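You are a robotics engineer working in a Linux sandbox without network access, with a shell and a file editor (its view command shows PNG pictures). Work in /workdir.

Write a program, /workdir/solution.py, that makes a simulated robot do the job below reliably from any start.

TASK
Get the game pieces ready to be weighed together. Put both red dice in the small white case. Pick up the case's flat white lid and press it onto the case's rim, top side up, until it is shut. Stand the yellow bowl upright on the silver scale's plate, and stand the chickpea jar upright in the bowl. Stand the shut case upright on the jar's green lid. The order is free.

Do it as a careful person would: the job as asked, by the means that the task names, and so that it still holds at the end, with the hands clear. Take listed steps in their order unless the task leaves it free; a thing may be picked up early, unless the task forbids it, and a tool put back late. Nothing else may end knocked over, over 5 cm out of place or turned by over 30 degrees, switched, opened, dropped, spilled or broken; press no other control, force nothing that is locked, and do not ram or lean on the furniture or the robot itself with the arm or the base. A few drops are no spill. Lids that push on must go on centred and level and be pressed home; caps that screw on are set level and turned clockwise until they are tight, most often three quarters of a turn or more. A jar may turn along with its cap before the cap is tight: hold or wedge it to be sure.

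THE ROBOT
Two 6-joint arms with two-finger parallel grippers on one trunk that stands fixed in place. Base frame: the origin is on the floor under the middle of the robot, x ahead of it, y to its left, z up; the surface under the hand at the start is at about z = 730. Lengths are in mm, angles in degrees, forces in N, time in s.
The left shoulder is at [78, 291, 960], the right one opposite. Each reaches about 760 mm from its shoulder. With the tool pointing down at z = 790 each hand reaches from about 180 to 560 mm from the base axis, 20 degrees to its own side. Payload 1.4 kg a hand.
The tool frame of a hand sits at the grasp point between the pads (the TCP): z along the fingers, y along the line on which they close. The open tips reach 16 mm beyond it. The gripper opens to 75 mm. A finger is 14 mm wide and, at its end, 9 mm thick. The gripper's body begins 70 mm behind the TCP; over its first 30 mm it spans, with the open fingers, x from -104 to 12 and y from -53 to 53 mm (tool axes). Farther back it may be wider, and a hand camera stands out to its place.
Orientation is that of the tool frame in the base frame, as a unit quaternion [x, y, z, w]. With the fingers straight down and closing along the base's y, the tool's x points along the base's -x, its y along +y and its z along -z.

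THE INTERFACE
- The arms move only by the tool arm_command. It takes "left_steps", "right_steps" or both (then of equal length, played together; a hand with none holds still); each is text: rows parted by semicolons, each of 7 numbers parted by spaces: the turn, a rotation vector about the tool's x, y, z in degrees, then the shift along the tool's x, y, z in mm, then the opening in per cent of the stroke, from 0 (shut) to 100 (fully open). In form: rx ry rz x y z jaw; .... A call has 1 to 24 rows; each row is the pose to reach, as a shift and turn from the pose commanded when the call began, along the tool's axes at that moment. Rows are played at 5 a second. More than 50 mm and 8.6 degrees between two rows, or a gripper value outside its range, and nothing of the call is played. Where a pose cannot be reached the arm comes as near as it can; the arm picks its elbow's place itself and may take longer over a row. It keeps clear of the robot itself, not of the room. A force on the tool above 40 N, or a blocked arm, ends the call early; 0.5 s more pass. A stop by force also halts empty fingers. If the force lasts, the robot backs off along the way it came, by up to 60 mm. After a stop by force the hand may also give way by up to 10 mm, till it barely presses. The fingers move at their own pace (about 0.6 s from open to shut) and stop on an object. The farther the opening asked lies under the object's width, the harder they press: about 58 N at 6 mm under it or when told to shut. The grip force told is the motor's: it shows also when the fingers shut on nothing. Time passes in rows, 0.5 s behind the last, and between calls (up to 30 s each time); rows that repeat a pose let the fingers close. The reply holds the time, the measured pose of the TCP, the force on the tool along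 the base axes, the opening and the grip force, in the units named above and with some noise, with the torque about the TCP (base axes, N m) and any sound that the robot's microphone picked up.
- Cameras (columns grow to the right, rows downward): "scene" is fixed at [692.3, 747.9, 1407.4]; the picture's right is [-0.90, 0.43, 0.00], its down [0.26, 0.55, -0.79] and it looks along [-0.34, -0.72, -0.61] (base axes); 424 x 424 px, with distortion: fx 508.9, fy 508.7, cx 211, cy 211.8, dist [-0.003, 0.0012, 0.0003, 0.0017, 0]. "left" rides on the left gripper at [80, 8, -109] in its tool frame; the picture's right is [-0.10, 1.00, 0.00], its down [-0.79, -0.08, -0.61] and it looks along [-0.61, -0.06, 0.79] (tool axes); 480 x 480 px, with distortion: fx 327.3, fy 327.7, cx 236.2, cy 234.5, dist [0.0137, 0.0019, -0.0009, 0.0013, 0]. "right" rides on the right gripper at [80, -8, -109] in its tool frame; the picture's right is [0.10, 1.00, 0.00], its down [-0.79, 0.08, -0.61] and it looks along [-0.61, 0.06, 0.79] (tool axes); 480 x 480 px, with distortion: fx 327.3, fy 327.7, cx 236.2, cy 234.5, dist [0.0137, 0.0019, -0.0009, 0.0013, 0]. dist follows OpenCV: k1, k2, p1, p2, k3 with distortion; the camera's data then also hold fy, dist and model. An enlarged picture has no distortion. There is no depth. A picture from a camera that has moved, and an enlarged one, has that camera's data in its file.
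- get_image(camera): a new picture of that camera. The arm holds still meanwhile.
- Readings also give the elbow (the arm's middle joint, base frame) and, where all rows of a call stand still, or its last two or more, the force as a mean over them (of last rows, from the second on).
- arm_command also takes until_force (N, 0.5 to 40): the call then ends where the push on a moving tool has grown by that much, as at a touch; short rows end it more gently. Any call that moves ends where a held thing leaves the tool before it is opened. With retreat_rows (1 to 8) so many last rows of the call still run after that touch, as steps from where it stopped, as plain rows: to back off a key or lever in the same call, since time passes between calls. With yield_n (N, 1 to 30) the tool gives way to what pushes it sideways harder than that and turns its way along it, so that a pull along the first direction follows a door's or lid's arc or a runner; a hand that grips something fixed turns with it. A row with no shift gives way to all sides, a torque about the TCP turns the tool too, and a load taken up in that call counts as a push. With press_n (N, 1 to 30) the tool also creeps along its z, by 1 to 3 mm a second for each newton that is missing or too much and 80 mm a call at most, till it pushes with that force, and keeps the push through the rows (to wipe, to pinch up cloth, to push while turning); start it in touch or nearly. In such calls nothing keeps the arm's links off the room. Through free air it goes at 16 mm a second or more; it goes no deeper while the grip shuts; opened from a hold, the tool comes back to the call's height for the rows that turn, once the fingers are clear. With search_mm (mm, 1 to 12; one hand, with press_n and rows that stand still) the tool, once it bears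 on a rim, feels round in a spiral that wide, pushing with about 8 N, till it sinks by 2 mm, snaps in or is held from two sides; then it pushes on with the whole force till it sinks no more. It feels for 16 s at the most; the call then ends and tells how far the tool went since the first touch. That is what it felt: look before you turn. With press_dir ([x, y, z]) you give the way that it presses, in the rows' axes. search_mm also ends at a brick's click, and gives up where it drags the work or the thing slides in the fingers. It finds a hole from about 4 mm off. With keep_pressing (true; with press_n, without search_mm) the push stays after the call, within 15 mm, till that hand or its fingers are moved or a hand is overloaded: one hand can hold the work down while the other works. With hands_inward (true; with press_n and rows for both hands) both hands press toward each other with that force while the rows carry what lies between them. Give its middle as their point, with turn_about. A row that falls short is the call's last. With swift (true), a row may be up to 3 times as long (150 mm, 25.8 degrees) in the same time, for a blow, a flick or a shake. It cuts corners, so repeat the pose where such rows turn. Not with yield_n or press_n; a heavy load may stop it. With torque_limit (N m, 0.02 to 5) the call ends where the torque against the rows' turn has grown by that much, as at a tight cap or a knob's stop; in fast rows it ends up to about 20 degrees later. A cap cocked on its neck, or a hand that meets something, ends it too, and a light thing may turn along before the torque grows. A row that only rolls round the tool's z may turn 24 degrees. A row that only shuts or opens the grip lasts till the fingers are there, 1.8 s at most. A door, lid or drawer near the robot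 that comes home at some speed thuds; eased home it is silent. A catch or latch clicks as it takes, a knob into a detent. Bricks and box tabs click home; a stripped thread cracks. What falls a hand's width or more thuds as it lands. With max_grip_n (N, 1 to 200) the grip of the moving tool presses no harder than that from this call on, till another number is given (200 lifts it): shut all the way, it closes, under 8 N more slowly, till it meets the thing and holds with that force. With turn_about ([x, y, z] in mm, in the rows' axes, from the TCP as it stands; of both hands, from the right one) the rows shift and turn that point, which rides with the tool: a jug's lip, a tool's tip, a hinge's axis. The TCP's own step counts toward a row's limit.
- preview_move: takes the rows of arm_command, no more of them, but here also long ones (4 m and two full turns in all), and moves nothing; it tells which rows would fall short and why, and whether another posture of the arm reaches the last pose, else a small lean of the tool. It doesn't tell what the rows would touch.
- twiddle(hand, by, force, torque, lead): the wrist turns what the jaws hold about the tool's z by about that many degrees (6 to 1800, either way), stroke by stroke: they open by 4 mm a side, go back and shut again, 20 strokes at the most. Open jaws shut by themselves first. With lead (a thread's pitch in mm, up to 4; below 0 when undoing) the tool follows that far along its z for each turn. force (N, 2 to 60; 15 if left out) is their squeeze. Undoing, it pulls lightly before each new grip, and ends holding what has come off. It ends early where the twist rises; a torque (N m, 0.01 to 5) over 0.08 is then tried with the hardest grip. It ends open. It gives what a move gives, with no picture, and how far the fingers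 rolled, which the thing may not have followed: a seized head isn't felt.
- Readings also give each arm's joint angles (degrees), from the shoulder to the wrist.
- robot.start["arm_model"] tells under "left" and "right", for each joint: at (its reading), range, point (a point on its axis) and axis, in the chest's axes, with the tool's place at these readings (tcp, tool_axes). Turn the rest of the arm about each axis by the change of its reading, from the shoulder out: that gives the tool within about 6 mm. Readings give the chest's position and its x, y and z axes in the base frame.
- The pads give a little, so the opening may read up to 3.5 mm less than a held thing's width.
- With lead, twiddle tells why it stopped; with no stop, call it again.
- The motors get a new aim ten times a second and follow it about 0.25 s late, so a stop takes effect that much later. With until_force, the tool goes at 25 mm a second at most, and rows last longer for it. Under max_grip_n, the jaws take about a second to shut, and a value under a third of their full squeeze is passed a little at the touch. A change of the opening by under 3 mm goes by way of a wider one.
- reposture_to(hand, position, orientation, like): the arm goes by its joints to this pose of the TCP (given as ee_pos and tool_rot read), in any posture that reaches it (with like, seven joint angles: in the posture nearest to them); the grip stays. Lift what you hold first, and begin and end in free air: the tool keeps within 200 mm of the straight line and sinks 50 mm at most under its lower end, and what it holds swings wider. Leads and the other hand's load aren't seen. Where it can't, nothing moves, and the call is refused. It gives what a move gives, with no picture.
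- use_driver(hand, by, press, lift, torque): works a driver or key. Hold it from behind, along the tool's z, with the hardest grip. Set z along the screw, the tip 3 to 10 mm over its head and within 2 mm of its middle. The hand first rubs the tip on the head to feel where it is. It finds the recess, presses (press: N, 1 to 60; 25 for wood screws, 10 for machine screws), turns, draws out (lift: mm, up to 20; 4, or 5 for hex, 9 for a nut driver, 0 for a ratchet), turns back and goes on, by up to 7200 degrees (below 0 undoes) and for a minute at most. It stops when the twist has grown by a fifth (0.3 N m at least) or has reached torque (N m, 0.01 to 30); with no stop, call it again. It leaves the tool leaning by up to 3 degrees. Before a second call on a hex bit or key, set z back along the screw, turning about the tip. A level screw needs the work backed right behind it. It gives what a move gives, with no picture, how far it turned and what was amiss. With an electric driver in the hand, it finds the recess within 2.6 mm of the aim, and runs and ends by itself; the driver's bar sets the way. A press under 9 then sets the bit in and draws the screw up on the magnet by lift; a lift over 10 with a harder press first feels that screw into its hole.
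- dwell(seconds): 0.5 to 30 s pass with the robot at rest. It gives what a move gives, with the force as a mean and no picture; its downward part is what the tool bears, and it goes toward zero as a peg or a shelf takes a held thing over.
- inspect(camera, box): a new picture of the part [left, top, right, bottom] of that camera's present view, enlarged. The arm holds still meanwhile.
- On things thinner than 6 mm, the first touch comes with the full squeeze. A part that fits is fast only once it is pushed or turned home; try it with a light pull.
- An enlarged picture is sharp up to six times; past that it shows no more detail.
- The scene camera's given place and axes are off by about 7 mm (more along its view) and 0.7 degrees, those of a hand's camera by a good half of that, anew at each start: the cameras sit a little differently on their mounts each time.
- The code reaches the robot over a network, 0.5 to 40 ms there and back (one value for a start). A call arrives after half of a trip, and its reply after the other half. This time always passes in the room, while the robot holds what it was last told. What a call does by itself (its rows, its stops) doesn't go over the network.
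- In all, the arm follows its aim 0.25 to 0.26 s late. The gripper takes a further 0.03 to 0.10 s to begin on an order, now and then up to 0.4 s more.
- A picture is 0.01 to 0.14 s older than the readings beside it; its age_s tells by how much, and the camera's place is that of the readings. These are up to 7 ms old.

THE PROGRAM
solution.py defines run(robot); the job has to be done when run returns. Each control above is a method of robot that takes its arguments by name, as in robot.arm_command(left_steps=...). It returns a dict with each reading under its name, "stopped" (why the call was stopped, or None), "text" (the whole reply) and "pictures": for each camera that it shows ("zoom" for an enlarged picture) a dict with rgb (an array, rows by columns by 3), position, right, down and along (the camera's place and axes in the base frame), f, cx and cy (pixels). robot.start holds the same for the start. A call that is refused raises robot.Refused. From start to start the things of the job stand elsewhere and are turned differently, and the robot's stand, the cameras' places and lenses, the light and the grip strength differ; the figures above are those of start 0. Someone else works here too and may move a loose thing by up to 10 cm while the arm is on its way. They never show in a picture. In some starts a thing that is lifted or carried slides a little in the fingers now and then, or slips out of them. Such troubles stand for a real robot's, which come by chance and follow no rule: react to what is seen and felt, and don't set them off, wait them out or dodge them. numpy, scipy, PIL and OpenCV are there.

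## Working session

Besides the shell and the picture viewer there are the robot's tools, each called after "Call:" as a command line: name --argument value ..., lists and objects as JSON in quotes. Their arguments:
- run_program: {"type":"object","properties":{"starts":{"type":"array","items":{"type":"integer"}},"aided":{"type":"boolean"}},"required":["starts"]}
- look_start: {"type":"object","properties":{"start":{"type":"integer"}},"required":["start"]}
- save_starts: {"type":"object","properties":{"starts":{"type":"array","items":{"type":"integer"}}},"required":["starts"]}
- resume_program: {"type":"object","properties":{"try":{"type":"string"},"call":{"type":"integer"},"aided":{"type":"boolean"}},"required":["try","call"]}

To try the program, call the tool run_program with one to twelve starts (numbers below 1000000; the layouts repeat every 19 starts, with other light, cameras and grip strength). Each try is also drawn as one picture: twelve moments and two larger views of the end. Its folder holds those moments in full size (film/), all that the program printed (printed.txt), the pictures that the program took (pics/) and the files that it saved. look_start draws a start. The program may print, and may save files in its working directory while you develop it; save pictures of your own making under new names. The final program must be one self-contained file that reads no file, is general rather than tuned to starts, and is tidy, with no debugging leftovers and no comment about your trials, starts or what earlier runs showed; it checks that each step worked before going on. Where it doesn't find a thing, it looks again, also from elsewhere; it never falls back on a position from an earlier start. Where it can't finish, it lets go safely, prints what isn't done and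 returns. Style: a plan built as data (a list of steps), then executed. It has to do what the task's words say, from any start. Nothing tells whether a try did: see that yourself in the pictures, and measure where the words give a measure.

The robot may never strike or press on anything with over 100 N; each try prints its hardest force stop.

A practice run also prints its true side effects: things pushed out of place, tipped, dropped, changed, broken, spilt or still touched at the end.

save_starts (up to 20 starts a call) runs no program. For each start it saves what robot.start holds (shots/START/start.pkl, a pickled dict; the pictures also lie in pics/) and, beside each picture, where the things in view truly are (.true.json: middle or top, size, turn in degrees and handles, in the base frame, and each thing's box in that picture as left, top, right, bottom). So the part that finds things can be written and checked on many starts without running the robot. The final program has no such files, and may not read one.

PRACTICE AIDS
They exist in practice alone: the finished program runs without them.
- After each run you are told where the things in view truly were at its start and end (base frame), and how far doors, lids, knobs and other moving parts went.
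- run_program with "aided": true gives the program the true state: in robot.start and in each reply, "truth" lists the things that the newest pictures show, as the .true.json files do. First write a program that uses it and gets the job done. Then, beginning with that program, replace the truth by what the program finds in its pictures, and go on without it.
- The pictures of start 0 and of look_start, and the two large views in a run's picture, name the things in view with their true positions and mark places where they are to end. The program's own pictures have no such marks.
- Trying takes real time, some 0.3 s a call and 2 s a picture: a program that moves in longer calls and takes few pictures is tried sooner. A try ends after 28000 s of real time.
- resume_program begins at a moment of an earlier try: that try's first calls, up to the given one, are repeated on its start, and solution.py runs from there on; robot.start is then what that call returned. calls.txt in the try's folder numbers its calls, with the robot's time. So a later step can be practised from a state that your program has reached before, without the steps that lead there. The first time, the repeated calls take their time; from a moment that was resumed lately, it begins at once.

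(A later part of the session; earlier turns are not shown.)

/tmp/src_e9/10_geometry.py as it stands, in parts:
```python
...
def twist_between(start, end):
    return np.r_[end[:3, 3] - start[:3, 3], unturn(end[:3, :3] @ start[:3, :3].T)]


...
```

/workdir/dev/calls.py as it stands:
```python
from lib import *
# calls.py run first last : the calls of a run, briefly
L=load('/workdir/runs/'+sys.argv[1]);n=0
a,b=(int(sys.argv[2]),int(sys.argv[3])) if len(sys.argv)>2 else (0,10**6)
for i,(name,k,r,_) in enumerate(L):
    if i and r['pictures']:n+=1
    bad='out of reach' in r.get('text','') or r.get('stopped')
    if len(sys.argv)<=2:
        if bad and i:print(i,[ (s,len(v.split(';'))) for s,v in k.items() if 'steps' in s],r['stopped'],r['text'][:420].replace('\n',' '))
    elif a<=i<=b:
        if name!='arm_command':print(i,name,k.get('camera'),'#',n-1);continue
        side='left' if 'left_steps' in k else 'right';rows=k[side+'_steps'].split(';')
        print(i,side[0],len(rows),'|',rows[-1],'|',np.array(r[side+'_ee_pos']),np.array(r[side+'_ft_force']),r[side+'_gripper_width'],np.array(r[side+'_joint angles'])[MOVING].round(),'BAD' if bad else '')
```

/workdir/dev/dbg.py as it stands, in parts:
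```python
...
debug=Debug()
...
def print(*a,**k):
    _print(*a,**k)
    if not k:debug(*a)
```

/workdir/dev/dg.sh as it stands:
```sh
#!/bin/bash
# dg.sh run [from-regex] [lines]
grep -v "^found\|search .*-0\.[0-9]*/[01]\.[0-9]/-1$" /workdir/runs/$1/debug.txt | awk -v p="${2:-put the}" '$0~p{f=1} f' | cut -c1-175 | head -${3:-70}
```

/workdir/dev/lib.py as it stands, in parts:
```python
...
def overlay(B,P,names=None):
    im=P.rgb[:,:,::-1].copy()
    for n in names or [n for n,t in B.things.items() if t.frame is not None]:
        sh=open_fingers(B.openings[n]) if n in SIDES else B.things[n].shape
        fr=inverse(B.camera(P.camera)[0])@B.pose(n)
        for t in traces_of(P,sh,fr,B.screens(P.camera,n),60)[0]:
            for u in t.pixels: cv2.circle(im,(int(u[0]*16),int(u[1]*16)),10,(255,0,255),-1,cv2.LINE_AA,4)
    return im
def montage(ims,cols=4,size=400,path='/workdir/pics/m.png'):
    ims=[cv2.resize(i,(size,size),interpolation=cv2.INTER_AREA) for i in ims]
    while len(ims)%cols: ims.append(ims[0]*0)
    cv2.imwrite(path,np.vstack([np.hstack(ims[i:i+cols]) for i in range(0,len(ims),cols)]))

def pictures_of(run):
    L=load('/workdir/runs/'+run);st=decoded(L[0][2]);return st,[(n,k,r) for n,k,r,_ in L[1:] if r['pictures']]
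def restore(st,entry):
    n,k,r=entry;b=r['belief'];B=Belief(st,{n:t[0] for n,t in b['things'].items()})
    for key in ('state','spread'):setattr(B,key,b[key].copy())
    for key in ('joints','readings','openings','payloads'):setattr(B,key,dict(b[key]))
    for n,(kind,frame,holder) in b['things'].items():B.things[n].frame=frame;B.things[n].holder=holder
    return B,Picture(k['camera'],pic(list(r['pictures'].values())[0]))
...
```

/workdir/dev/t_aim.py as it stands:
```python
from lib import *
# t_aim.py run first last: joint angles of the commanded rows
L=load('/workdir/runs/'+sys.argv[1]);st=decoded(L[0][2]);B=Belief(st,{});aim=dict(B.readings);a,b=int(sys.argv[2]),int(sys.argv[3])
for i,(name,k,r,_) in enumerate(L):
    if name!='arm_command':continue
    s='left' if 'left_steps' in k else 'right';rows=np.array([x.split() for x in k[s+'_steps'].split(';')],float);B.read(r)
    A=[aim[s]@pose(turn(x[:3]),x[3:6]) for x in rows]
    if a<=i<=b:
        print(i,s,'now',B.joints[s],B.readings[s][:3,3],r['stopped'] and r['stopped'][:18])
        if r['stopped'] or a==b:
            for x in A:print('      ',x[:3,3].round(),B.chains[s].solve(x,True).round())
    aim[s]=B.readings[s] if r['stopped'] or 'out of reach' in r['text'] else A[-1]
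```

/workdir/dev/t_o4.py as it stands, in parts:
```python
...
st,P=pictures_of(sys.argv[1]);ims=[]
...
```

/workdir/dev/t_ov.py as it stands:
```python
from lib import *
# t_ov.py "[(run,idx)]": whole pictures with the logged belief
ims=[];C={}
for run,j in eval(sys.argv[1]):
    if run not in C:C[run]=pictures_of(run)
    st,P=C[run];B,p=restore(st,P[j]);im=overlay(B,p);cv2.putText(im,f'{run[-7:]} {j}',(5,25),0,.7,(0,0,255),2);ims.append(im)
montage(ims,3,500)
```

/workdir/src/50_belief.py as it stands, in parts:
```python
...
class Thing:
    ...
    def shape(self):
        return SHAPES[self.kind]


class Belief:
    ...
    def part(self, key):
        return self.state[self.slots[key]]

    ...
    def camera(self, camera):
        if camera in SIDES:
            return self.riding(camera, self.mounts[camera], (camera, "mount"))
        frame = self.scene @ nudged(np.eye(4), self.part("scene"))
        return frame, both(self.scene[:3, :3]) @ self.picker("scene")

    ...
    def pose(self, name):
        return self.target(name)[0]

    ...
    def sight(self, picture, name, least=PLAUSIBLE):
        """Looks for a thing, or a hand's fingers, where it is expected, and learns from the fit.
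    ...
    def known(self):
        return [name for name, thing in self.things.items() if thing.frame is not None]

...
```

```bash
cd /workdir/dev; python3 calls.py 021_start77 197 213; python3 t_aim.py 021_start77 205 208; python3 t_ov.py "[('021_start77',j) for j in (63,64,65,66,67,68,69,72)]"
```

```text
197 l 2 | 0.17 0.11 -0.28 1.42 -1.21 0.26 100.00 | [413.8 281.2 835.4] [-1.6  0.3  1.9] 75.0 [-10.  10. 152. -33.  56. -24.] 
198 l 5 | 0.00 0.00 0.00 0.00 0.00 0.00 0.00 | [414.1 280.9 835.6] [-1.5 -0.1  1. ] 55.7 [-10.  10. 152. -33.  56. -24.] 
199 l 6 | 0.01 0.03 -0.01 -30.17 1.15 -15.34 0.00 | [409.5 280.3 857.9] [-0.9  0.2 -3.8] 55.7 [-10.   3. 150. -22.  56. -24.] 
200 l 3 | -0.53 -1.16 0.86 -10.06 3.23 -0.62 0.00 | [413.8 280.7 865.1] [ 0.   0.7 -3.5] 55.7 [-10.   2. 149. -22.  56. -24.] 
201 get_image left # 66
202 l 10 | 0.13 0.83 0.04 -140.51 -22.32 157.30 0.00 | [582.3 159.  915. ] [-4.7  1.7 -0.4] 55.7 [ 11.  28. 103.  -7.  72. -11.] 
203 get_image left # 67
204 inspect scene # 68
205 l 10 | 0.03 2.46 -1.06 -51.92 -108.67 146.42 0.00 | [659.3 -12.7 884.2] [-9.9  5.7 -0.4] 55.7 [27. 62. 49. 14. 86. -2.] 
206 l 9 | 0.13 -0.26 -0.39 53.03 -1.59 22.18 0.00 | [664.2 -17.1 855.8] [ 6.6 -3.6  2.8] 55.7 [27. 62. 58. -1. 86. -2.] 
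207 l 5 | 0.26 4.00 -0.31 26.26 -0.24 0.89 0.00 | [663.1 -16.  854.9] [ 5.  -2.6  3.1] 55.7 [27. 62. 60. -2. 86. -2.] 
208 l 5 | 0.21 4.22 -0.31 24.85 -0.42 3.25 0.00 | [661.6 -15.4 853.4] [-1.4 -0.2  5.4] 55.7 [27. 62. 60. -1. 86. -2.] 
209 l 4 | 0.08 3.61 -0.27 22.80 -0.10 5.24 0.00 | [663.9 -15.3 856.4] [-0.1  0.2  1.7] 55.7 [27. 62. 58. -0. 86. -2.] BAD
210 get_image scene # 69
211 inspect scene # 70
212 inspect scene # 71
213 l 12 | 0.60 3.43 -0.94 38.76 101.49 -165.45 0.00 | [569.8 158.2 887. ] [ 4.3 -1.6 -1.7] 55.7 [ 11.  29. 104.  -5.  73. -10.] 
205 left now [26.8 61.7 48.7 14.1 86.2 -2. ] [659.3 -12.7 884.2] None
206 left now [26.9 61.9 58.5 -1.1 86.4 -1.6] [664.2 -17.1 855.8] None
207 left now [26.8 61.5 59.9 -2.3 86.3 -1.6] [663.1 -16.  854.9] None
208 left now [26.8 61.5 59.6 -1.3 86.3 -1.5] [661.6 -15.4 853.4] None
```

View /workdir/pics/m.png

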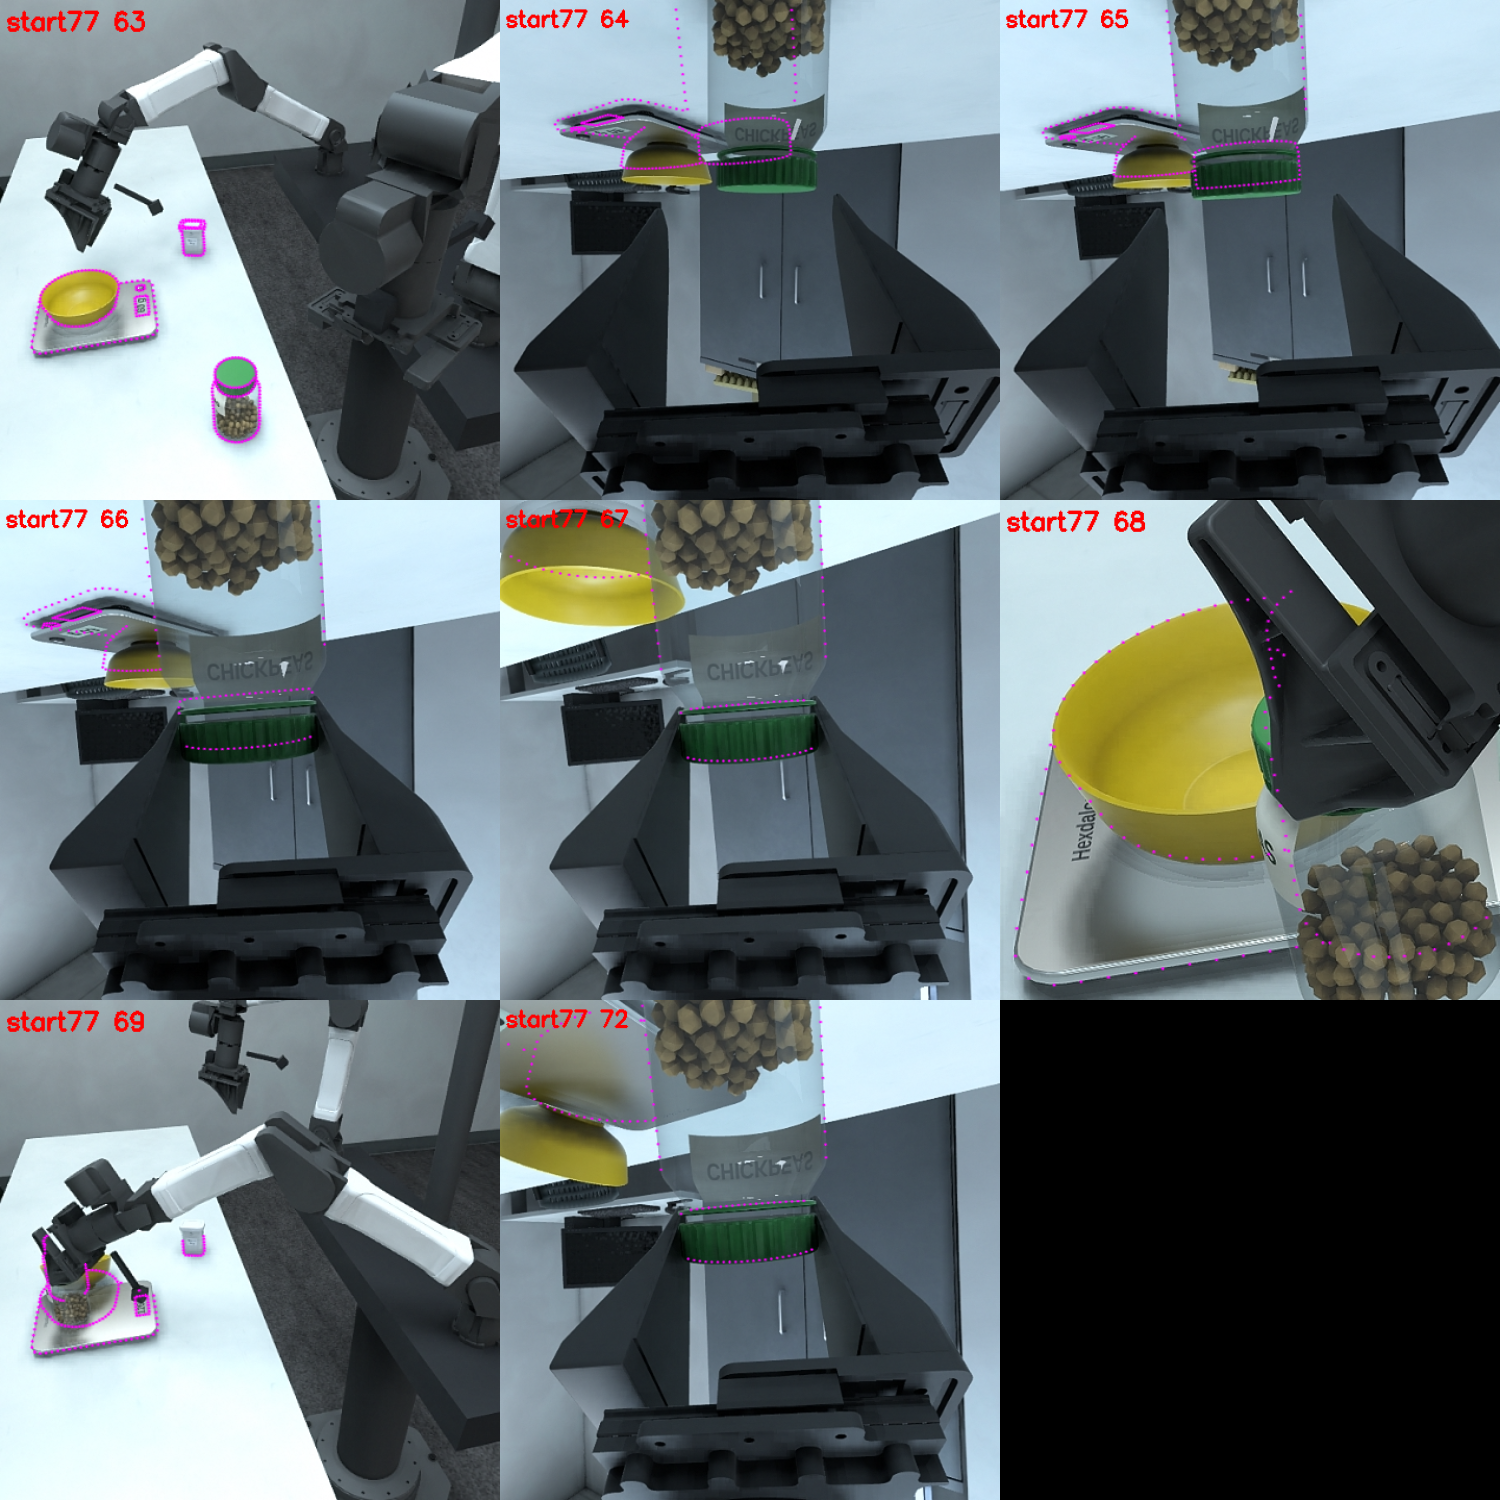

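```bash
cd /workdir/dev; cat t_state.py; cat t_o4.py; cat > t_st.py <<'EOF'
from lib import *
run,side=sys.argv[1:3];st,P=pictures_of(run)
for j in eval(sys.argv[3]):
    B,p=restore(st,P[j]);sd=np.sqrt(np.diag(B.spread))
    print(j,p.camera[0],'d',twist_between(B.readings[side],B.pose(side)).round(1),'off',B.part((side,'offset')).round(1),'sag',B.part((side,'sag')).round(2),'mnt',B.part((side,'mount')).round(1),'base',B.part((side,'base')).round(1))
EOF
python3 t_st.py 021_start77 left '[0,10,20,63,64,65,66,67,68,69,72,73]'; head -40 ../runs/021_start77/debug.txt | cut -c1-170
```

```text
from lib import *
st,P=pictures_of(sys.argv[1]);side=sys.argv[2]
for j in eval(sys.argv[3]):
    B,p=restore(st,P[j]);print(j,'hand-read',twist_between(B.readings[side],B.pose(side)).round(1),'mount',B.part((side,'mount')).round(1),'off',B.part((side,'offset')).round(1),'base',B.part((side,'base')).round(1))
from lib import *
# t_o4.py run '[(idx,name)]': raw fit with per-edge goodness
import types
st,P=pictures_of(sys.argv[1]);ims=[]
for j,name in eval(sys.argv[2]):
    B,p=restore(st,P[j]);sh,fr,sl,sc=B.expectation(p.camera,name);B.loosen(name,.25*STANDING);sp=sl@B.spread@sl.T
    v=B.sight(p,name);fit=debug.last[0];print(j,name,v,debug.last[1:],'sd',np.sqrt(np.diag(sp)),'fit',twist_between(fr,fit.frame),round(fit.quality,2),fit.count,round(fit.share,2))
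    zoom=p.focus[0]/fit.frame[2,3]
    for t in traces_of(p,sh,fit.frame,sc)[0]:
        o,w=p.offsets(t,max(2,.8*zoom),.8);print('    ',t.edge.kind,len(o),round(((w>0)&(abs(o)<.55*max(2,.8*zoom))).mean(),2),np.median(w).round(2))
    a=closeup(B,p,name,560,fit.frame);cv2.putText(a,f'{j} {name}',(5,25),0,.8,(0,0,255),2);ims+=[a]
montage(ims,3,520)
0 s d [0. 0. 0. 0. 0. 0.] off [ 0. -0.  0. -0.  0.  0.] sag [ 0.  0.  0.  0.  0. -0.] mnt [ 1.2 -1.  -4.2  0.   0.2  0.1] base [ 0.  0.  0. -0. -0.  0.]
10 r d [-13.2  15.3   6.7   3.5  -4.1  -0.6] off [ 0.5 -1.1 -1.  -2.2  1.1 -0.2] sag [ 0.   -0.09 -0.04  0.   -0.    0.  ] mnt [ 1.7 -1.  -4.6  0.   0.1  0.1] base [-2.9  3.9  4.3 -0.2 -0.5 -0. ]
20 r d [-13.8  15.6   6.3   3.4  -3.8  -0.4] off [ 0.6 -1.2 -1.  -1.7  1.2 -0. ] sag [ 0.   -0.1  -0.04  0.   -0.    0.  ] mnt [ 1.7 -0.9 -4.6  0.   0.1  0.1] base [-2.9  5.2  4.5 -0.2 -0.5 -0. ]
63 s d [-14.6  15.9   6.5   3.4  -3.8  -0.7] off [ 0.7 -1.3 -1.1 -1.6  1.2 -0.2] sag [ 0.   -0.11 -0.04  0.   -0.    0.  ] mnt [ 1.8 -0.9 -4.7 -0.   0.1  0.1] base [-3.2  5.6  4.9 -0.2 -0.6 -0. ]
64 l d [-6.8 13.5 12.5  2.  -4.7  0.2] off [ 0.7 -1.3 -1.1 -1.5  1.2 -0.2] sag [ 0.   -0.11 -0.04  0.   -0.    0.  ] mnt [ 1.8 -0.9 -4.7 -0.   0.1  0.1] base [-3.2  5.7  4.9 -0.2 -0.6 -0. ]
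65 l d [-3.9  2.6  1.  -0.6 -2.   1.5] off [ 0.6 -1.9 -0.9  1.2  1.5  1.2] sag [ 0.   -0.16 -0.07  0.09 -0.03  0.  ] mnt [ 2.1 -1.1 -4.3 -0.  -0.1  0. ] base [-1.8 -0.5  2.9 -0.6 -1.1 -0. ]
66 l d [-0.2  0.9  5.4 -0.6 -2.5  1.5] off [ 0.7 -2.  -1.1  1.9  1.6  1.4] sag [ 0.   -0.16 -0.1   0.09 -0.02  0.  ] mnt [ 2.1 -1.1 -4.2 -0.  -0.1  0. ] base [-1.1 -1.4  2.3 -0.6 -1.1 -0. ]
67 l d [-6.9 -1.8 27.8 -1.4 -3.4  1.5] off [ 0.7 -2.  -1.1  2.   1.7  1.4] sag [ 0.   -0.14 -0.09  0.25  0.    0.  ] mnt [ 2.3 -1.2 -4.5  0.  -0.1 -0. ] base [-0.9 -1.3  2.4 -0.6 -1.1 -0. ]
68 s d [-6.9 -1.8 27.8 -1.4 -3.4  1.5] off [ 0.7 -2.  -1.1  2.   1.7  1.4] sag [ 0.   -0.14 -0.09  0.25  0.    0.  ] mnt [ 2.3 -1.2 -4.5  0.  -0.1 -0. ] base [-0.9 -1.3  2.4 -0.6 -1.1 -0. ]
69 s d [-5.3 -5.7 49.9 -2.7 -4.1  1.4] off [ 0.7 -2.  -1.1  2.   1.7  1.4] sag [ 0.   -0.14 -0.09  0.25  0.    0.  ] mnt [ 2.3 -1.2 -4.5  0.  -0.1 -0. ] base [-0.9 -1.3  2.4 -0.6 -1.1 -0. ]
72 l d [-4.3 -2.5 27.7 -1.2 -3.6  1.4] off [ 0.7 -2.  -1.1  2.   1.7  1.4] sag [ 0.   -0.14 -0.09  0.25  0.    0.  ] mnt [ 2.3 -1.2 -4.5  0.  -0.1 -0. ] base [-0.9 -1.3  2.4 -0.6 -1.1 -0. ]
73 l d [-4.3 -2.5 27.7 -1.2 -3.6  1.4] off [ 0.7 -2.  -1.1  2.   1.7  1.4] sag [ 0.   -0.14 -0.09  0.25  0.    0.  ] mnt [ 2.3 -1.2 -4.4  0.  -0.1 -0. ] base [-0.9 -1.3  2.4 -0.6 -1.1 -0. ]
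   #-1 s 
   #0 s search bowl+0.78/1.0/1
found bowl scene [ 556.5 -269.1  730. ]
   #1 s search jar+0.79/1.0/1
found jar scene [422.9 278.5 730. ]
   #2 s search scale-0.46/1.0/-1 search scale+0.93/1.0/12
found scale scene [633.8 -27.1 730. ]
   #3 s search case+0.88/1.0/1
found case scene [ 422.  -219.7  730. ]
   #4 s search lid+0.88/1.0/0
found lid scene [425.3  -4.2 730. ]
   #5 s search die 1-0.37/1.0/-1 search die 1+0.96/1.0/1 search die 1+0.96/1.0/3 search die 1-0.49/1.0/-1
found die 1 scene [484.  -21.1 730. ]
   #6 s search die 2-0.38/1.0/-1 search die 2-0.44/1.0/-1 search die 2+0.98/1.0/2 search die 2+0.98/1.0/1
found die 2 scene [451.7 -90.2 730. ]
   #7 l scale+0.55/0.5/5 jar+0.54/1.0/17 lid-0.05/1.0/-1 case-0.19/1.0/-1
   #8 r scale+0.63/0.8/8 bowl+0.75/0.5/12 lid+0.73/1.0/3 case+0.73/0.9/8 die 1-0.92/0.7/-1 die 2-0.39/1.0/-1
   #9 s scale+0.83/1.0/16 bowl+0.94/1.0/2 jar+0.91/1.0/2 lid+0.67/1.0/0 case+0.95/1.0/2
put the first die in the case
pick die 1 right [501.4  32.5 753.3  -4.1   0.   22.    0. ]
   #10 r scale+0.61/0.8/8 lid+0.79/1.0/2 die 1+0.85/1.0/3 die 2+0.82/1.0/2
   #11 r die 1+0.80/1.0/0
   #12 r scale+0.58/0.7/1 lid+0.77/1.0/1 die 1+0.85/1.0/3 die 2+0.76/0.9/0
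   #13 r die 1+0.86/1.0/3
  at grasp [ 0.8  0.   1.2  0.  -0.2 -0.1] [-0.2 -0.1 -0.8]
  width 14.6
   #14 r scale+0.69/0.6/2 lid+0.82/1.0/1 die 1+0.95/0.4/0 die 2+0.93/0.6/0
   #15 r die 1+1.00/0.4/0
   #16 r scale+0.69/0.5/3 bowl+0.92/0.4/2 case+0.91/1.0/5 die 1+1.00/0.4/0 die 2+0.68/1.0/2
   #17 r case+0.88/1.0/2 die 1+1.00/0.4/0
   #18 s case+0.81/1.0/1 die 1+0.93/0.3/1
   #19 r scale+0.71/0.4/1 bowl+0.93/0.3/1 case+0.81/0.8/6 die 1+0.86/0.4/0 die 2+0.70/1.0/1
   #20 r case+0.81/0.8/5 die 1+0.97/0.4/0
   lower 6 [ 0.1  0.4  1.1 -0.   0.1 -0.1] [1.8 0.5 1.6]
   #21 r scale+0.68/0.5/3 bowl+0.91/0.5/1 case+0.83/1.0/1 die 2+0.72/1.0/1
   #22 r case+0.94/1.0/1
   #24 s scale+0.84/1.0/12 bowl+0.94/1.0/2 jar+0.89/1.0/2 lid+0.65/1.0/0 case+1.00/1.0/2
put the second die in the case
pick die 2 right [443.   27.7 752.5  28.4  -0.   30.   -0. ]
   #25 r scale+0.72/0.5/3 lid+0.96/0.6/0 die 2+1.00/1.0/2
```

```bash
cd /workdir/dev; cat > t_seq.py <<'EOF'
from lib import *
# t_seq.py run idx: overlay before and after each sighting
st,P=pictures_of(sys.argv[1]);B,p=restore(st,P[int(sys.argv[2])]);ims=[overlay(B,p)]
for n in sorted(B.known(),key=lambda n:-B.things[n].shape.radius):
    v=B.sight(p,n)
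    if v is not None:print(n,v,debug.last[1:])
    if v:ims.append(overlay(B,p))
montage(ims,3,560)
EOF
python3 t_seq.py 021_start77 7; cd ..; grep -h "^   #[789] [lr]" runs/02[01]_*/debug.txt | cut -c1-150
```

```text
scale 0.5492957746478874 (np.float64(0.4722222222222222), np.float64(5.2114814540601415))
jar 0.5581395348837209 (np.float64(1.0), np.float64(17.242243267611574))
lid 0.0 (np.float64(1.0), -1)
case 0.0 (np.float64(1.0), -1)
   #7 l scale+0.63/0.4/4 jar+0.76/0.8/8 lid+0.69/0.9/3 case+0.83/1.0/8 die 1+0.66/1.0/3 die 2+0.67/1.0/3
   #8 r scale+0.86/0.9/7 bowl+0.70/0.8/4 jar+0.74/0.6/3 lid+0.88/1.0/2 case+0.81/1.0/4 die 2+0.76/1.0/1
   #7 l scale+0.80/0.7/5 jar+0.89/0.8/7 lid+0.82/1.0/5 die 1+0.91/1.0/3
   #8 r scale+0.76/0.4/6 bowl+0.94/0.3/8 jar+0.77/0.3/2 lid+0.83/1.0/1 case+0.80/1.0/3 die 1-0.48/1.0/-1 die 2+0.74/1.0/1
   #7 l scale+0.63/0.4/1 bowl+0.92/0.4/9 lid+0.76/1.0/6 case+0.70/1.0/5 die 1-0.43/1.0/-1 die 2-0.48/1.0/-1
   #8 r scale+0.79/0.6/4 bowl+1.00/0.9/17 lid+0.86/1.0/4 case+0.77/1.0/4 die 1-0.65/0.7/-1 die 2+0.65/1.0/1
   #7 l scale-0.18/0.6/-1 bowl+1.00/0.3/1 lid+0.73/1.0/3
   #8 r scale+0.69/0.7/6 bowl+0.75/0.8/6 case+0.78/1.0/5
   #7 l scale-0.37/0.7/-1 bowl+0.89/0.5/4 lid+0.81/1.0/2 case+0.83/1.0/2 die 1-0.53/1.0/-1 die 2+0.90/1.0/4
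   #8 r scale+0.71/0.7/3 bowl+0.93/0.5/3 case+0.84/1.0/3 die 2+0.94/0.9/3
   #7 l scale-0.41/0.6/-1 bowl+1.00/0.3/0 lid+0.80/1.0/1 case+0.69/0.9/4 die 1+0.72/1.0/2
   #8 r scale+0.91/0.7/3 bowl+0.93/0.9/6 lid+0.82/1.0/2 case+0.70/1.0/2 die 2+0.90/1.0/2
   #7 l scale+0.70/0.3/4 lid-0.32/1.0/-1 case+0.62/0.8/13 die 1-0.00/1.0/-1 die 2-0.23/1.0/-1
   #8 r scale+0.70/0.5/1 case+0.83/1.0/10 die 2-0.77/0.7/-1
   #7 l scale+0.66/0.4/4 lid-0.29/1.0/-1 case+0.78/1.0/18 die 1-0.23/1.0/-1
   #8 r scale+0.83/0.6/4 bowl+0.70/0.6/11 lid+0.82/0.9/1 case+0.65/0.8/6 die 2+0.55/1.0/6
   #7 l scale+0.90/0.6/2 jar+0.90/1.0/9 lid+0.79/1.0/1 case+0.94/0.5/2 die 1+0.83/1.0/2
   #8 r scale+0.55/0.4/1 bowl+1.00/0.4/6 lid+0.82/1.0/6 case+0.77/1.0/7 die 2+0.84/1.0/2
   #7 l scale-0.35/0.7/-1 lid+0.80/1.0/3 case+0.88/1.0/3 die 1+0.67/1.0/2
   #8 r bowl+0.72/0.3/3
   #7 l jar+0.72/0.8/3 lid+0.76/1.0/1 case+0.57/1.0/3 die 1-0.36/1.0/-1
   #8 r scale+0.83/0.5/3 bowl+0.79/0.6/10 lid+0.88/1.0/1 case+0.70/0.9/1 die 2+0.83/1.0/4
   #7 l scale+0.55/0.5/5 jar+0.54/1.0/17 lid-0.05/1.0/-1 case-0.19/1.0/-1
   #8 r scale+0.63/0.8/8 bowl+0.75/0.5/12 lid+0.73/1.0/3 case+0.73/0.9/8 die 1-0.92/0.7/-1 die 2-0.39/1.0/-1
   #9 l scale+0.70/0.4/2 jar+0.75/0.6/4 case+0.80/1.0/10 die 1+0.67/1.0/2 die 2+0.62/1.0/1
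   #7 l scale+0.75/0.7/4 lid+0.71/1.0/3 case+0.81/1.0/3 die 2+0.78/1.0/2
   #8 r bowl+0.87/0.4/2
   #8 l scale+0.89/0.9/5 lid+0.81/1.0/5 die 1+0.90/1.0/2 die 2+0.65/1.0/2
   #9 r 
   #7 l scale+0.53/0.3/3 jar+0.82/0.7/6 lid+0.77/0.8/6 case+0.76/1.0/1 die 1+0.83/1.0/2 die 2+0.63/1.0/2
   #8 r scale+0.91/1.0/7 bowl+0.56/0.6/9 jar+0.72/0.4/6 lid+0.85/0.8/0 case+0.73/1.0/3 die 2-0.48/1.0/-1
   #7 l scale+0.65/0.7/2 bowl+0.98/0.5/3 jar+0.65/0.5/4 lid+0.90/1.0/4 case+0.81/1.0/4 die 1+0.85/1.0/2 die 2+0.83/1.0/1
   #8 r scale+0.78/0.8/3 bowl+1.00/0.9/9 lid+0.82/1.0/3 case+0.73/1.0/1 die 1+0.83/0.7/1
   #7 l 
   #8 r scale+0.73/0.9/3 bowl+1.00/0.4/16 lid+0.69/0.9/2 case+0.88/1.0/3 die 1+0.64/1.0/3 die 2+0.84/0.7/2
   #7 l 
   #8 r lid-0.48/1.0/-1 case+0.96/1.0/3 die 2-0.45/1.0/-1
   #8 l scale+0.83/1.0/3 jar+0.86/0.5/4 lid+0.86/1.0/3 case+0.90/1.0/3 die 1+0.85/1.0/2 die 2+0.62/1.0/3
   #9 r scale+0.66/0.6/3 bowl-0.38/0.9/-1 lid-0.12/1.0/-1 case+0.76/1.0/17 die 1-0.10/1.0/-1 die 2-0.12/1.0/-1
   #7 l scale-0.47/0.5/-1 jar+0.90/0.7/4 lid+0.82/1.0/0 case+0.94/1.0/2 die 1+0.78/1.0/2 die 2+0.90/1.0/3
   #8 r scale+0.76/0.7/12 bowl+0.84/0.9/15 jar+0.79/0.8/5 lid+0.83/0.9/2 case+0.64/1.0/2 die 1+1.00/1.0/3
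```

View /workdir/pics/m.png

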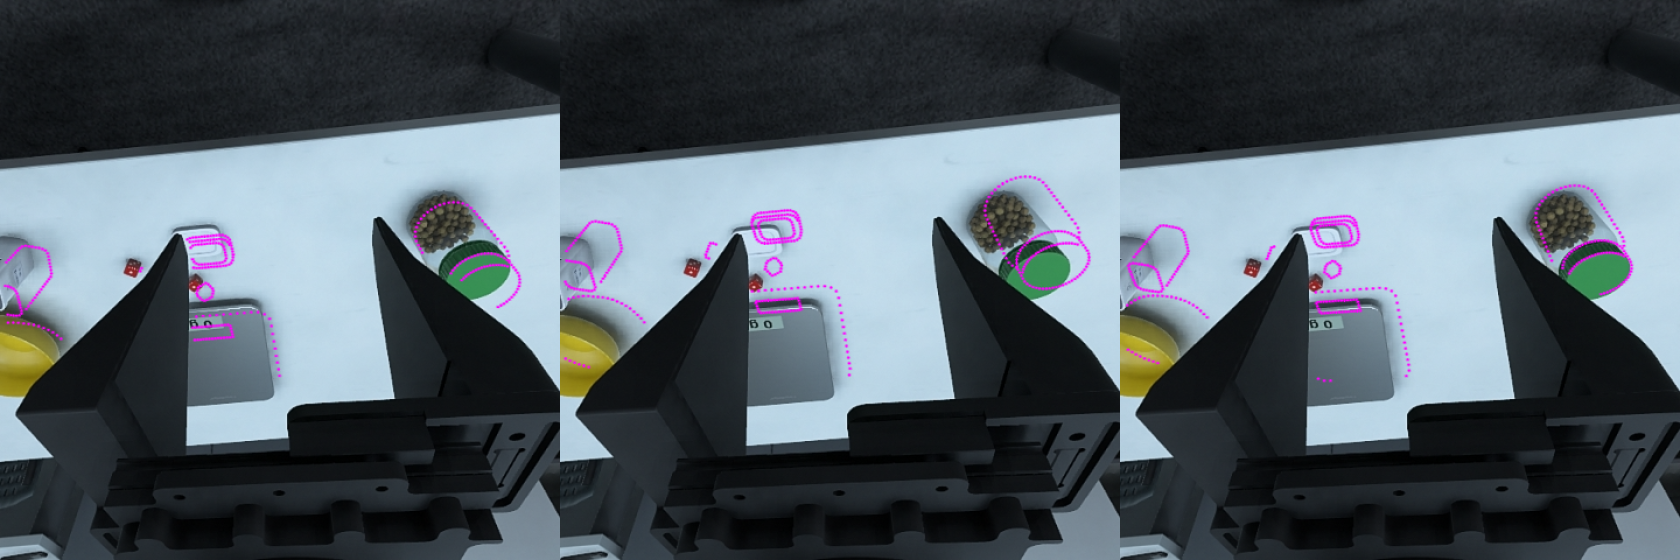

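```bash
cd /workdir; dev/dg.sh 021_start83 "press the lid" 100 | grep -v "^   #.* s " | head -90
```

```text
press the lid onto the case
pick lid left [422.2 -31.9 747.5 -13.    0.   30.    0. ]
   #37 l scale+0.76/0.6/1 lid+0.97/1.0/0 case+0.71/0.4/2
   #38 l lid+0.72/1.0/1
   #39 l lid+0.86/1.0/0
   #40 l lid+0.72/1.0/0
  at grasp [-0.5 -0.1 -0.7 -0.2  0.1  0.1] [-1.4  0.3  1.1]
   bear 2 1.7 [0.3 0.1 5.3] []
   touch -0.6
  width 57.0
   #41 l lid+0.73/1.0/0 case+0.80/0.3/1
   #42 l lid+0.71/0.9/0
   #43 l scale+0.69/0.5/4 bowl+0.96/0.3/5 lid+0.84/1.0/0 case+0.92/1.0/4
   #44 l lid+0.80/1.0/0 case+0.91/1.0/1
   #45 l scale+0.70/0.7/4 lid+0.87/1.0/0 case+0.96/0.6/2
   #46 l lid+0.79/1.0/0 case+0.79/0.6/1
   #48 l scale+0.68/0.6/2 lid+0.86/1.0/0 case+0.84/0.6/1
   #49 l lid+0.80/1.0/0 case+0.82/0.6/1
   lower 9 [-0.7  0.7 -2.9  0.3  0.   0. ] [ 0.5 -0.7  3.2]
   bear 5 1.8 [ 0.3 -0.6 14.3] []
   rocked -1.9 [0. 0. 0.]
   #50 l scale+0.71/0.7/2 lid+0.87/1.0/0 case+0.92/0.6/2
   #51 l lid+0.79/1.0/0 case+0.74/0.6/1
   #53 l scale+0.67/0.6/3 lid+0.84/1.0/0 case+0.91/0.6/1
   #54 l lid+0.78/1.0/0 case+0.86/0.6/0
   lower 8 [-0.3  1.2 -1.9  0.4  0.1  0.1] [ 1.1 -1.7  3.8]
   bear 6 2.4 [-0.1  1.7 14.5] []
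   rocked -1.4 [ 0.2 -0.7 -0. ]
   #55 l scale+0.72/0.7/2 lid+0.88/1.0/0 case+0.90/0.6/2
   #56 l lid+0.78/1.0/0 case+0.92/0.6/1
   #58 l scale+0.64/0.7/2 lid+0.86/1.0/0 case+0.91/0.6/1
   #59 l lid+0.80/1.0/0 case+0.89/0.6/1
   lower 11 [-0.8  1.4 -0.6  0.5  0.4  0.1] [ 1.1 -1.1  3.8]
   bear 6 2.3 [ 3.6 -4.6 17.5] []
   rocked -1.3 [ 0.2 -0.7 -0. ]
   #60 l scale+0.72/0.7/2 lid+0.87/1.0/0 case+0.93/0.6/2
   #61 l lid+0.77/1.0/0 case+0.90/0.6/1
   #63 l scale+0.68/0.7/2 lid+0.86/1.0/0 case+0.87/0.6/1
   #64 l lid+0.81/1.0/0 case+0.88/0.6/0
   lower 7 [ 0.5  0.9 -0.4  0.3 -0.1  0. ] [ 3.3 -4.8  4. ]
   bear 6 2.1 [-1.5  1.9 14.1] []
   rocked -1.2 [ 0.2 -0.7 -0. ]
  trouble: the lid did not snap home
press the lid onto the case
   #66 l scale+0.72/0.5/2 bowl+1.00/0.3/1 lid+0.87/1.0/0 case+0.91/0.9/5
   #67 l lid+0.73/1.0/0 case+0.89/0.9/2
   #68 l scale+0.73/0.7/2 bowl+1.00/0.3/1 lid+0.88/1.0/0 case+0.91/0.6/2
   #69 l lid+0.80/1.0/0 case+0.84/0.6/0
   #71 l scale+0.70/0.6/3 lid+0.87/1.0/0 case+0.95/0.6/2
   #72 l lid+0.80/1.0/0 case+0.81/0.6/0
   lower 11 [-0.3  1.1 -2.   0.4  0.1  0.2] [-0.5  1.2  4.7]
  HEARD snap
   bear 4 6.3 [-0.4 -1.  10.7] ['snap']
   rocked -2.7 [0. 0. 0.]
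   lower 1 [ 1.5  3.4  2.2  0.6 -0.8  0.1] [-0.4 -1.  10.7]
   bear 0 0.0 [-0.4 -1.  10.7] ['snap']
   #73 l scale+0.71/0.7/2 bowl+0.92/0.4/0 case+0.92/1.0/2
stand the bowl on the scale
pick bowl right [322.2  18.4 780.6  -4.3 -16.6  29.8  -4.5]
   #75 r bowl+0.82/0.9/1
   #76 r bowl+0.68/0.7/1
  at grasp [ 0.8  0.4  0.2 -0.2  0.3  0.1] [-0.4  0.6  1.1]
  width 2.6
   #77 r bowl+0.85/0.6/8
   #78 r scale+0.69/0.8/4 bowl+0.83/0.5/1
   #80 r scale+0.86/0.8/5 bowl+0.87/0.6/2
   lower 7 [ 0.3  0.3 -0.6  0.1 -0.1  0.2] [-1.3 -1.3 -0.9]
   bear 2 2.0 [1.9 1.8 3.8] []
   #81 r scale+0.74/0.7/1 bowl+0.96/0.9/0
  stands [-0.6  0.4 -0.2] 0.3
stand the jar in the bowl
pick jar left [601.6 -20.6 838.1   4.3   0.  -25.   -0. ]
   #84 l jar+0.98/0.8/2
   #85 l jar+0.92/0.8/4
  at grasp [ 0.3  0.1 -0.5  0.3  0.1 -0.2] [-5.2  2.3  0.2]
  width 56.4
   #86 l jar+0.69/0.7/1
   #87 l bowl+0.83/0.4/4 jar+0.64/0.7/0
   #89 l jar+0.56/0.7/1
   lower 9 [-1.   2.6 -1.6  0.7  0.6  0.3] [-4.1  2.7  1.1]
   bear 1 0.7 [-1.5  0.2  3.7] ['snap']
   #90 l bowl+1.00/0.3/1 jar+0.89/0.8/1
  stands [-2.4 -3.   0. ] 0.9
stand the case on the jar
pick case right [383.7  44.  795.7 -25.7   0.    0.    0. ]
   #93 r scale+0.79/0.9/9 bowl+0.91/0.5/3 case+0.75/1.0/2
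   #94 r scale+0.91/0.7/7 bowl+0.89/0.5/3 case+0.76/1.0/2
```

```bash
cd /workdir; for f in runs/01[5-9]_*/debug.txt runs/02*/debug.txt; do if grep -q "rocked" $f; then n=$(grep -c rocked $f); if [ $n -gt 1 ]; then echo $f; grep -B4 "rocked" $f | grep -v "^   #\|^--" | cut -c1-190; fi; fi; done | head -90; cat dev/t_lid2.py
```

```text
runs/019_start45/debug.txt
   TRUTH case [347, -30, 765] yaw 20 tilt 0 err [-2.1 -0.5  0.3] | lid [346, -30, 815] yaw -160 tilt 2 err [-2.5  0.9  0.8]
   lower 10 [-0.5 -0.2 -3.4  0.1  0.3 -0. ] [ 3.4 -5.   4. ]
   bear 6 1.8 [ 0.5 -0.7 14.6] []
   TRUTH lid [346, -27, 804] yaw -160 tilt 2 err [-3.  -1.2 -0.7] | case [346, -27, 766] yaw 20 tilt 4 err [-1.1 -3.5 -0.7]
   rocked 2.5 [0. 0. 0.]
   lower 6 [ 0.7 -0.3  0.2 -0.2 -0.2  0. ] [-2.4  2.8  1.7]
  HEARD snap
   bear 5 2.5 [-3.4  4.9 10.5] ['snap']
   TRUTH lid [346, -30, 800] yaw -160 tilt 1 err [-2.1 -0.7 -0.7] | case [346, -30, 766] yaw 21 tilt 1 err [-1.4 -0.3 -0.7]
   rocked -0.8 [-0.2  0.7  0. ]
runs/020_start60/debug.txt
   TRUTH case [387, -28, 765] yaw 31 tilt 0 err [-0.2 -0.5  0.3] | lid [386, -26, 817] yaw -150 tilt 1 err [ 0.3 -2.1  1.2]
   lower 9 [-0.8  1.  -3.8  0.4  0.1 -0. ] [-0.8  0.9  4.1]
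   bear 7 3.6 [ 1.5 -1.  14.8] []
   TRUTH lid [389, -31, 805] yaw -150 tilt 1 err [ 0.5 -1.9 -3. ] | case [389, -30, 766] yaw 31 tilt 5 err [-2.2  1.5 -0.7]
   rocked -4.9 [0. 0. 0.]
   lower 7 [-0.5  0.6 -0.   0.1  0.1  0.1] [-0.4 -0.9  0.4]
  HEARD snap
   bear 4 3.3 [-2.4  3.1  8.1] ['snap']
   TRUTH lid [387, -27, 800] yaw -150 tilt 1 err [-0.6 -2.9 -1.3] | case [387, -27, 765] yaw 30 tilt 0 err [-0.2 -1.4  0.3]
   rocked -0.3 [ 0.4 -0.6  0. ]
runs/021_start78/debug.txt
   lower 7 [-0.6  0.9 -4.   0.4  0.1 -0.1] [ 0.9 -1.7  4.3]
   bear 6 3.1 [-0.3 -0.8 15.5] []
   rocked -6.2 [0. 0. 0.]
   lower 7 [-0.5 -0.1 -0.3  0.1 -0.   0.1] [ 0.9 -2.7  0.9]
  HEARD snap
   bear 6 4.1 [-0.7  0.1 12.1] ['snap']
   rocked -0.9 [ 0.2 -0.7  0. ]
runs/021_start82/debug.txt
   lower 9 [-0.7  0.4 -1.4  0.2  0.2 -0. ] [ 0.9 -1.4  4. ]
   bear 7 3.3 [-0.4  0.6 16. ] []
   rocked -5.4 [0. 0. 0.]
   lower 5 [ 0.3  0.1  0.5  0.1 -0.2  0.1] [ 0.3 -0.3  0.1]
  HEARD snap
   bear 6 5.5 [-0.7  0.7 10. ] ['snap']
   rocked -0.2 [ 0.5 -0.5 -0. ]
runs/021_start83/debug.txt
   lower 9 [-0.7  0.7 -2.9  0.3  0.   0. ] [ 0.5 -0.7  3.2]
   bear 5 1.8 [ 0.3 -0.6 14.3] []
   rocked -1.9 [0. 0. 0.]
   lower 8 [-0.3  1.2 -1.9  0.4  0.1  0.1] [ 1.1 -1.7  3.8]
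   bear 6 2.4 [-0.1  1.7 14.5] []
   rocked -1.4 [ 0.2 -0.7 -0. ]
   lower 11 [-0.8  1.4 -0.6  0.5  0.4  0.1] [ 1.1 -1.1  3.8]
   bear 6 2.3 [ 3.6 -4.6 17.5] []
   rocked -1.3 [ 0.2 -0.7 -0. ]
   lower 7 [ 0.5  0.9 -0.4  0.3 -0.1  0. ] [ 3.3 -4.8  4. ]
   bear 6 2.1 [-1.5  1.9 14.1] []
   rocked -1.2 [ 0.2 -0.7 -0. ]
   lower 11 [-0.3  1.1 -2.   0.4  0.1  0.2] [-0.5  1.2  4.7]
  HEARD snap
   bear 4 6.3 [-0.4 -1.  10.7] ['snap']
   rocked -2.7 [0. 0. 0.]
from lib import *
import re
for d in sorted(sum((glob.glob('/workdir/runs/'+g) for g in sys.argv[1:]),[])):
    L=open(d+'/debug.txt').read().split('\n')
    for i,l in enumerate(L):
        m=re.match(r'   TRUTH case \[(.*?)\] yaw (\S+) tilt \S+ err \[(.*?)\] \| lid \[(.*?)\] yaw (\S+) tilt (\S+) err \[(.*?)\]',l)
        if m and 'lower' in L[i+1]:
            v=lambda s:np.array(s.replace(',',' ').split(),float)
            R=turn(-UP*float(m[2]));miss=v(re.search(r'\[(.*?)\]',L[i+1])[1]);F=v(re.findall(r'\[(.*?)\]',L[i+1])[1])
            e=R@(v(m[7])-v(m[3]));c=-R@miss[:3]
            print(d[-11:].strip('/'),L[i-1].split()[0],'err',e,'ctl',c,'sum',(c-e)[:2],'dyaw',wrapped(float(m[5])-float(m[2]),180),'F',F,'SNAP' if 'snap' in L[i+2] else '-')
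```

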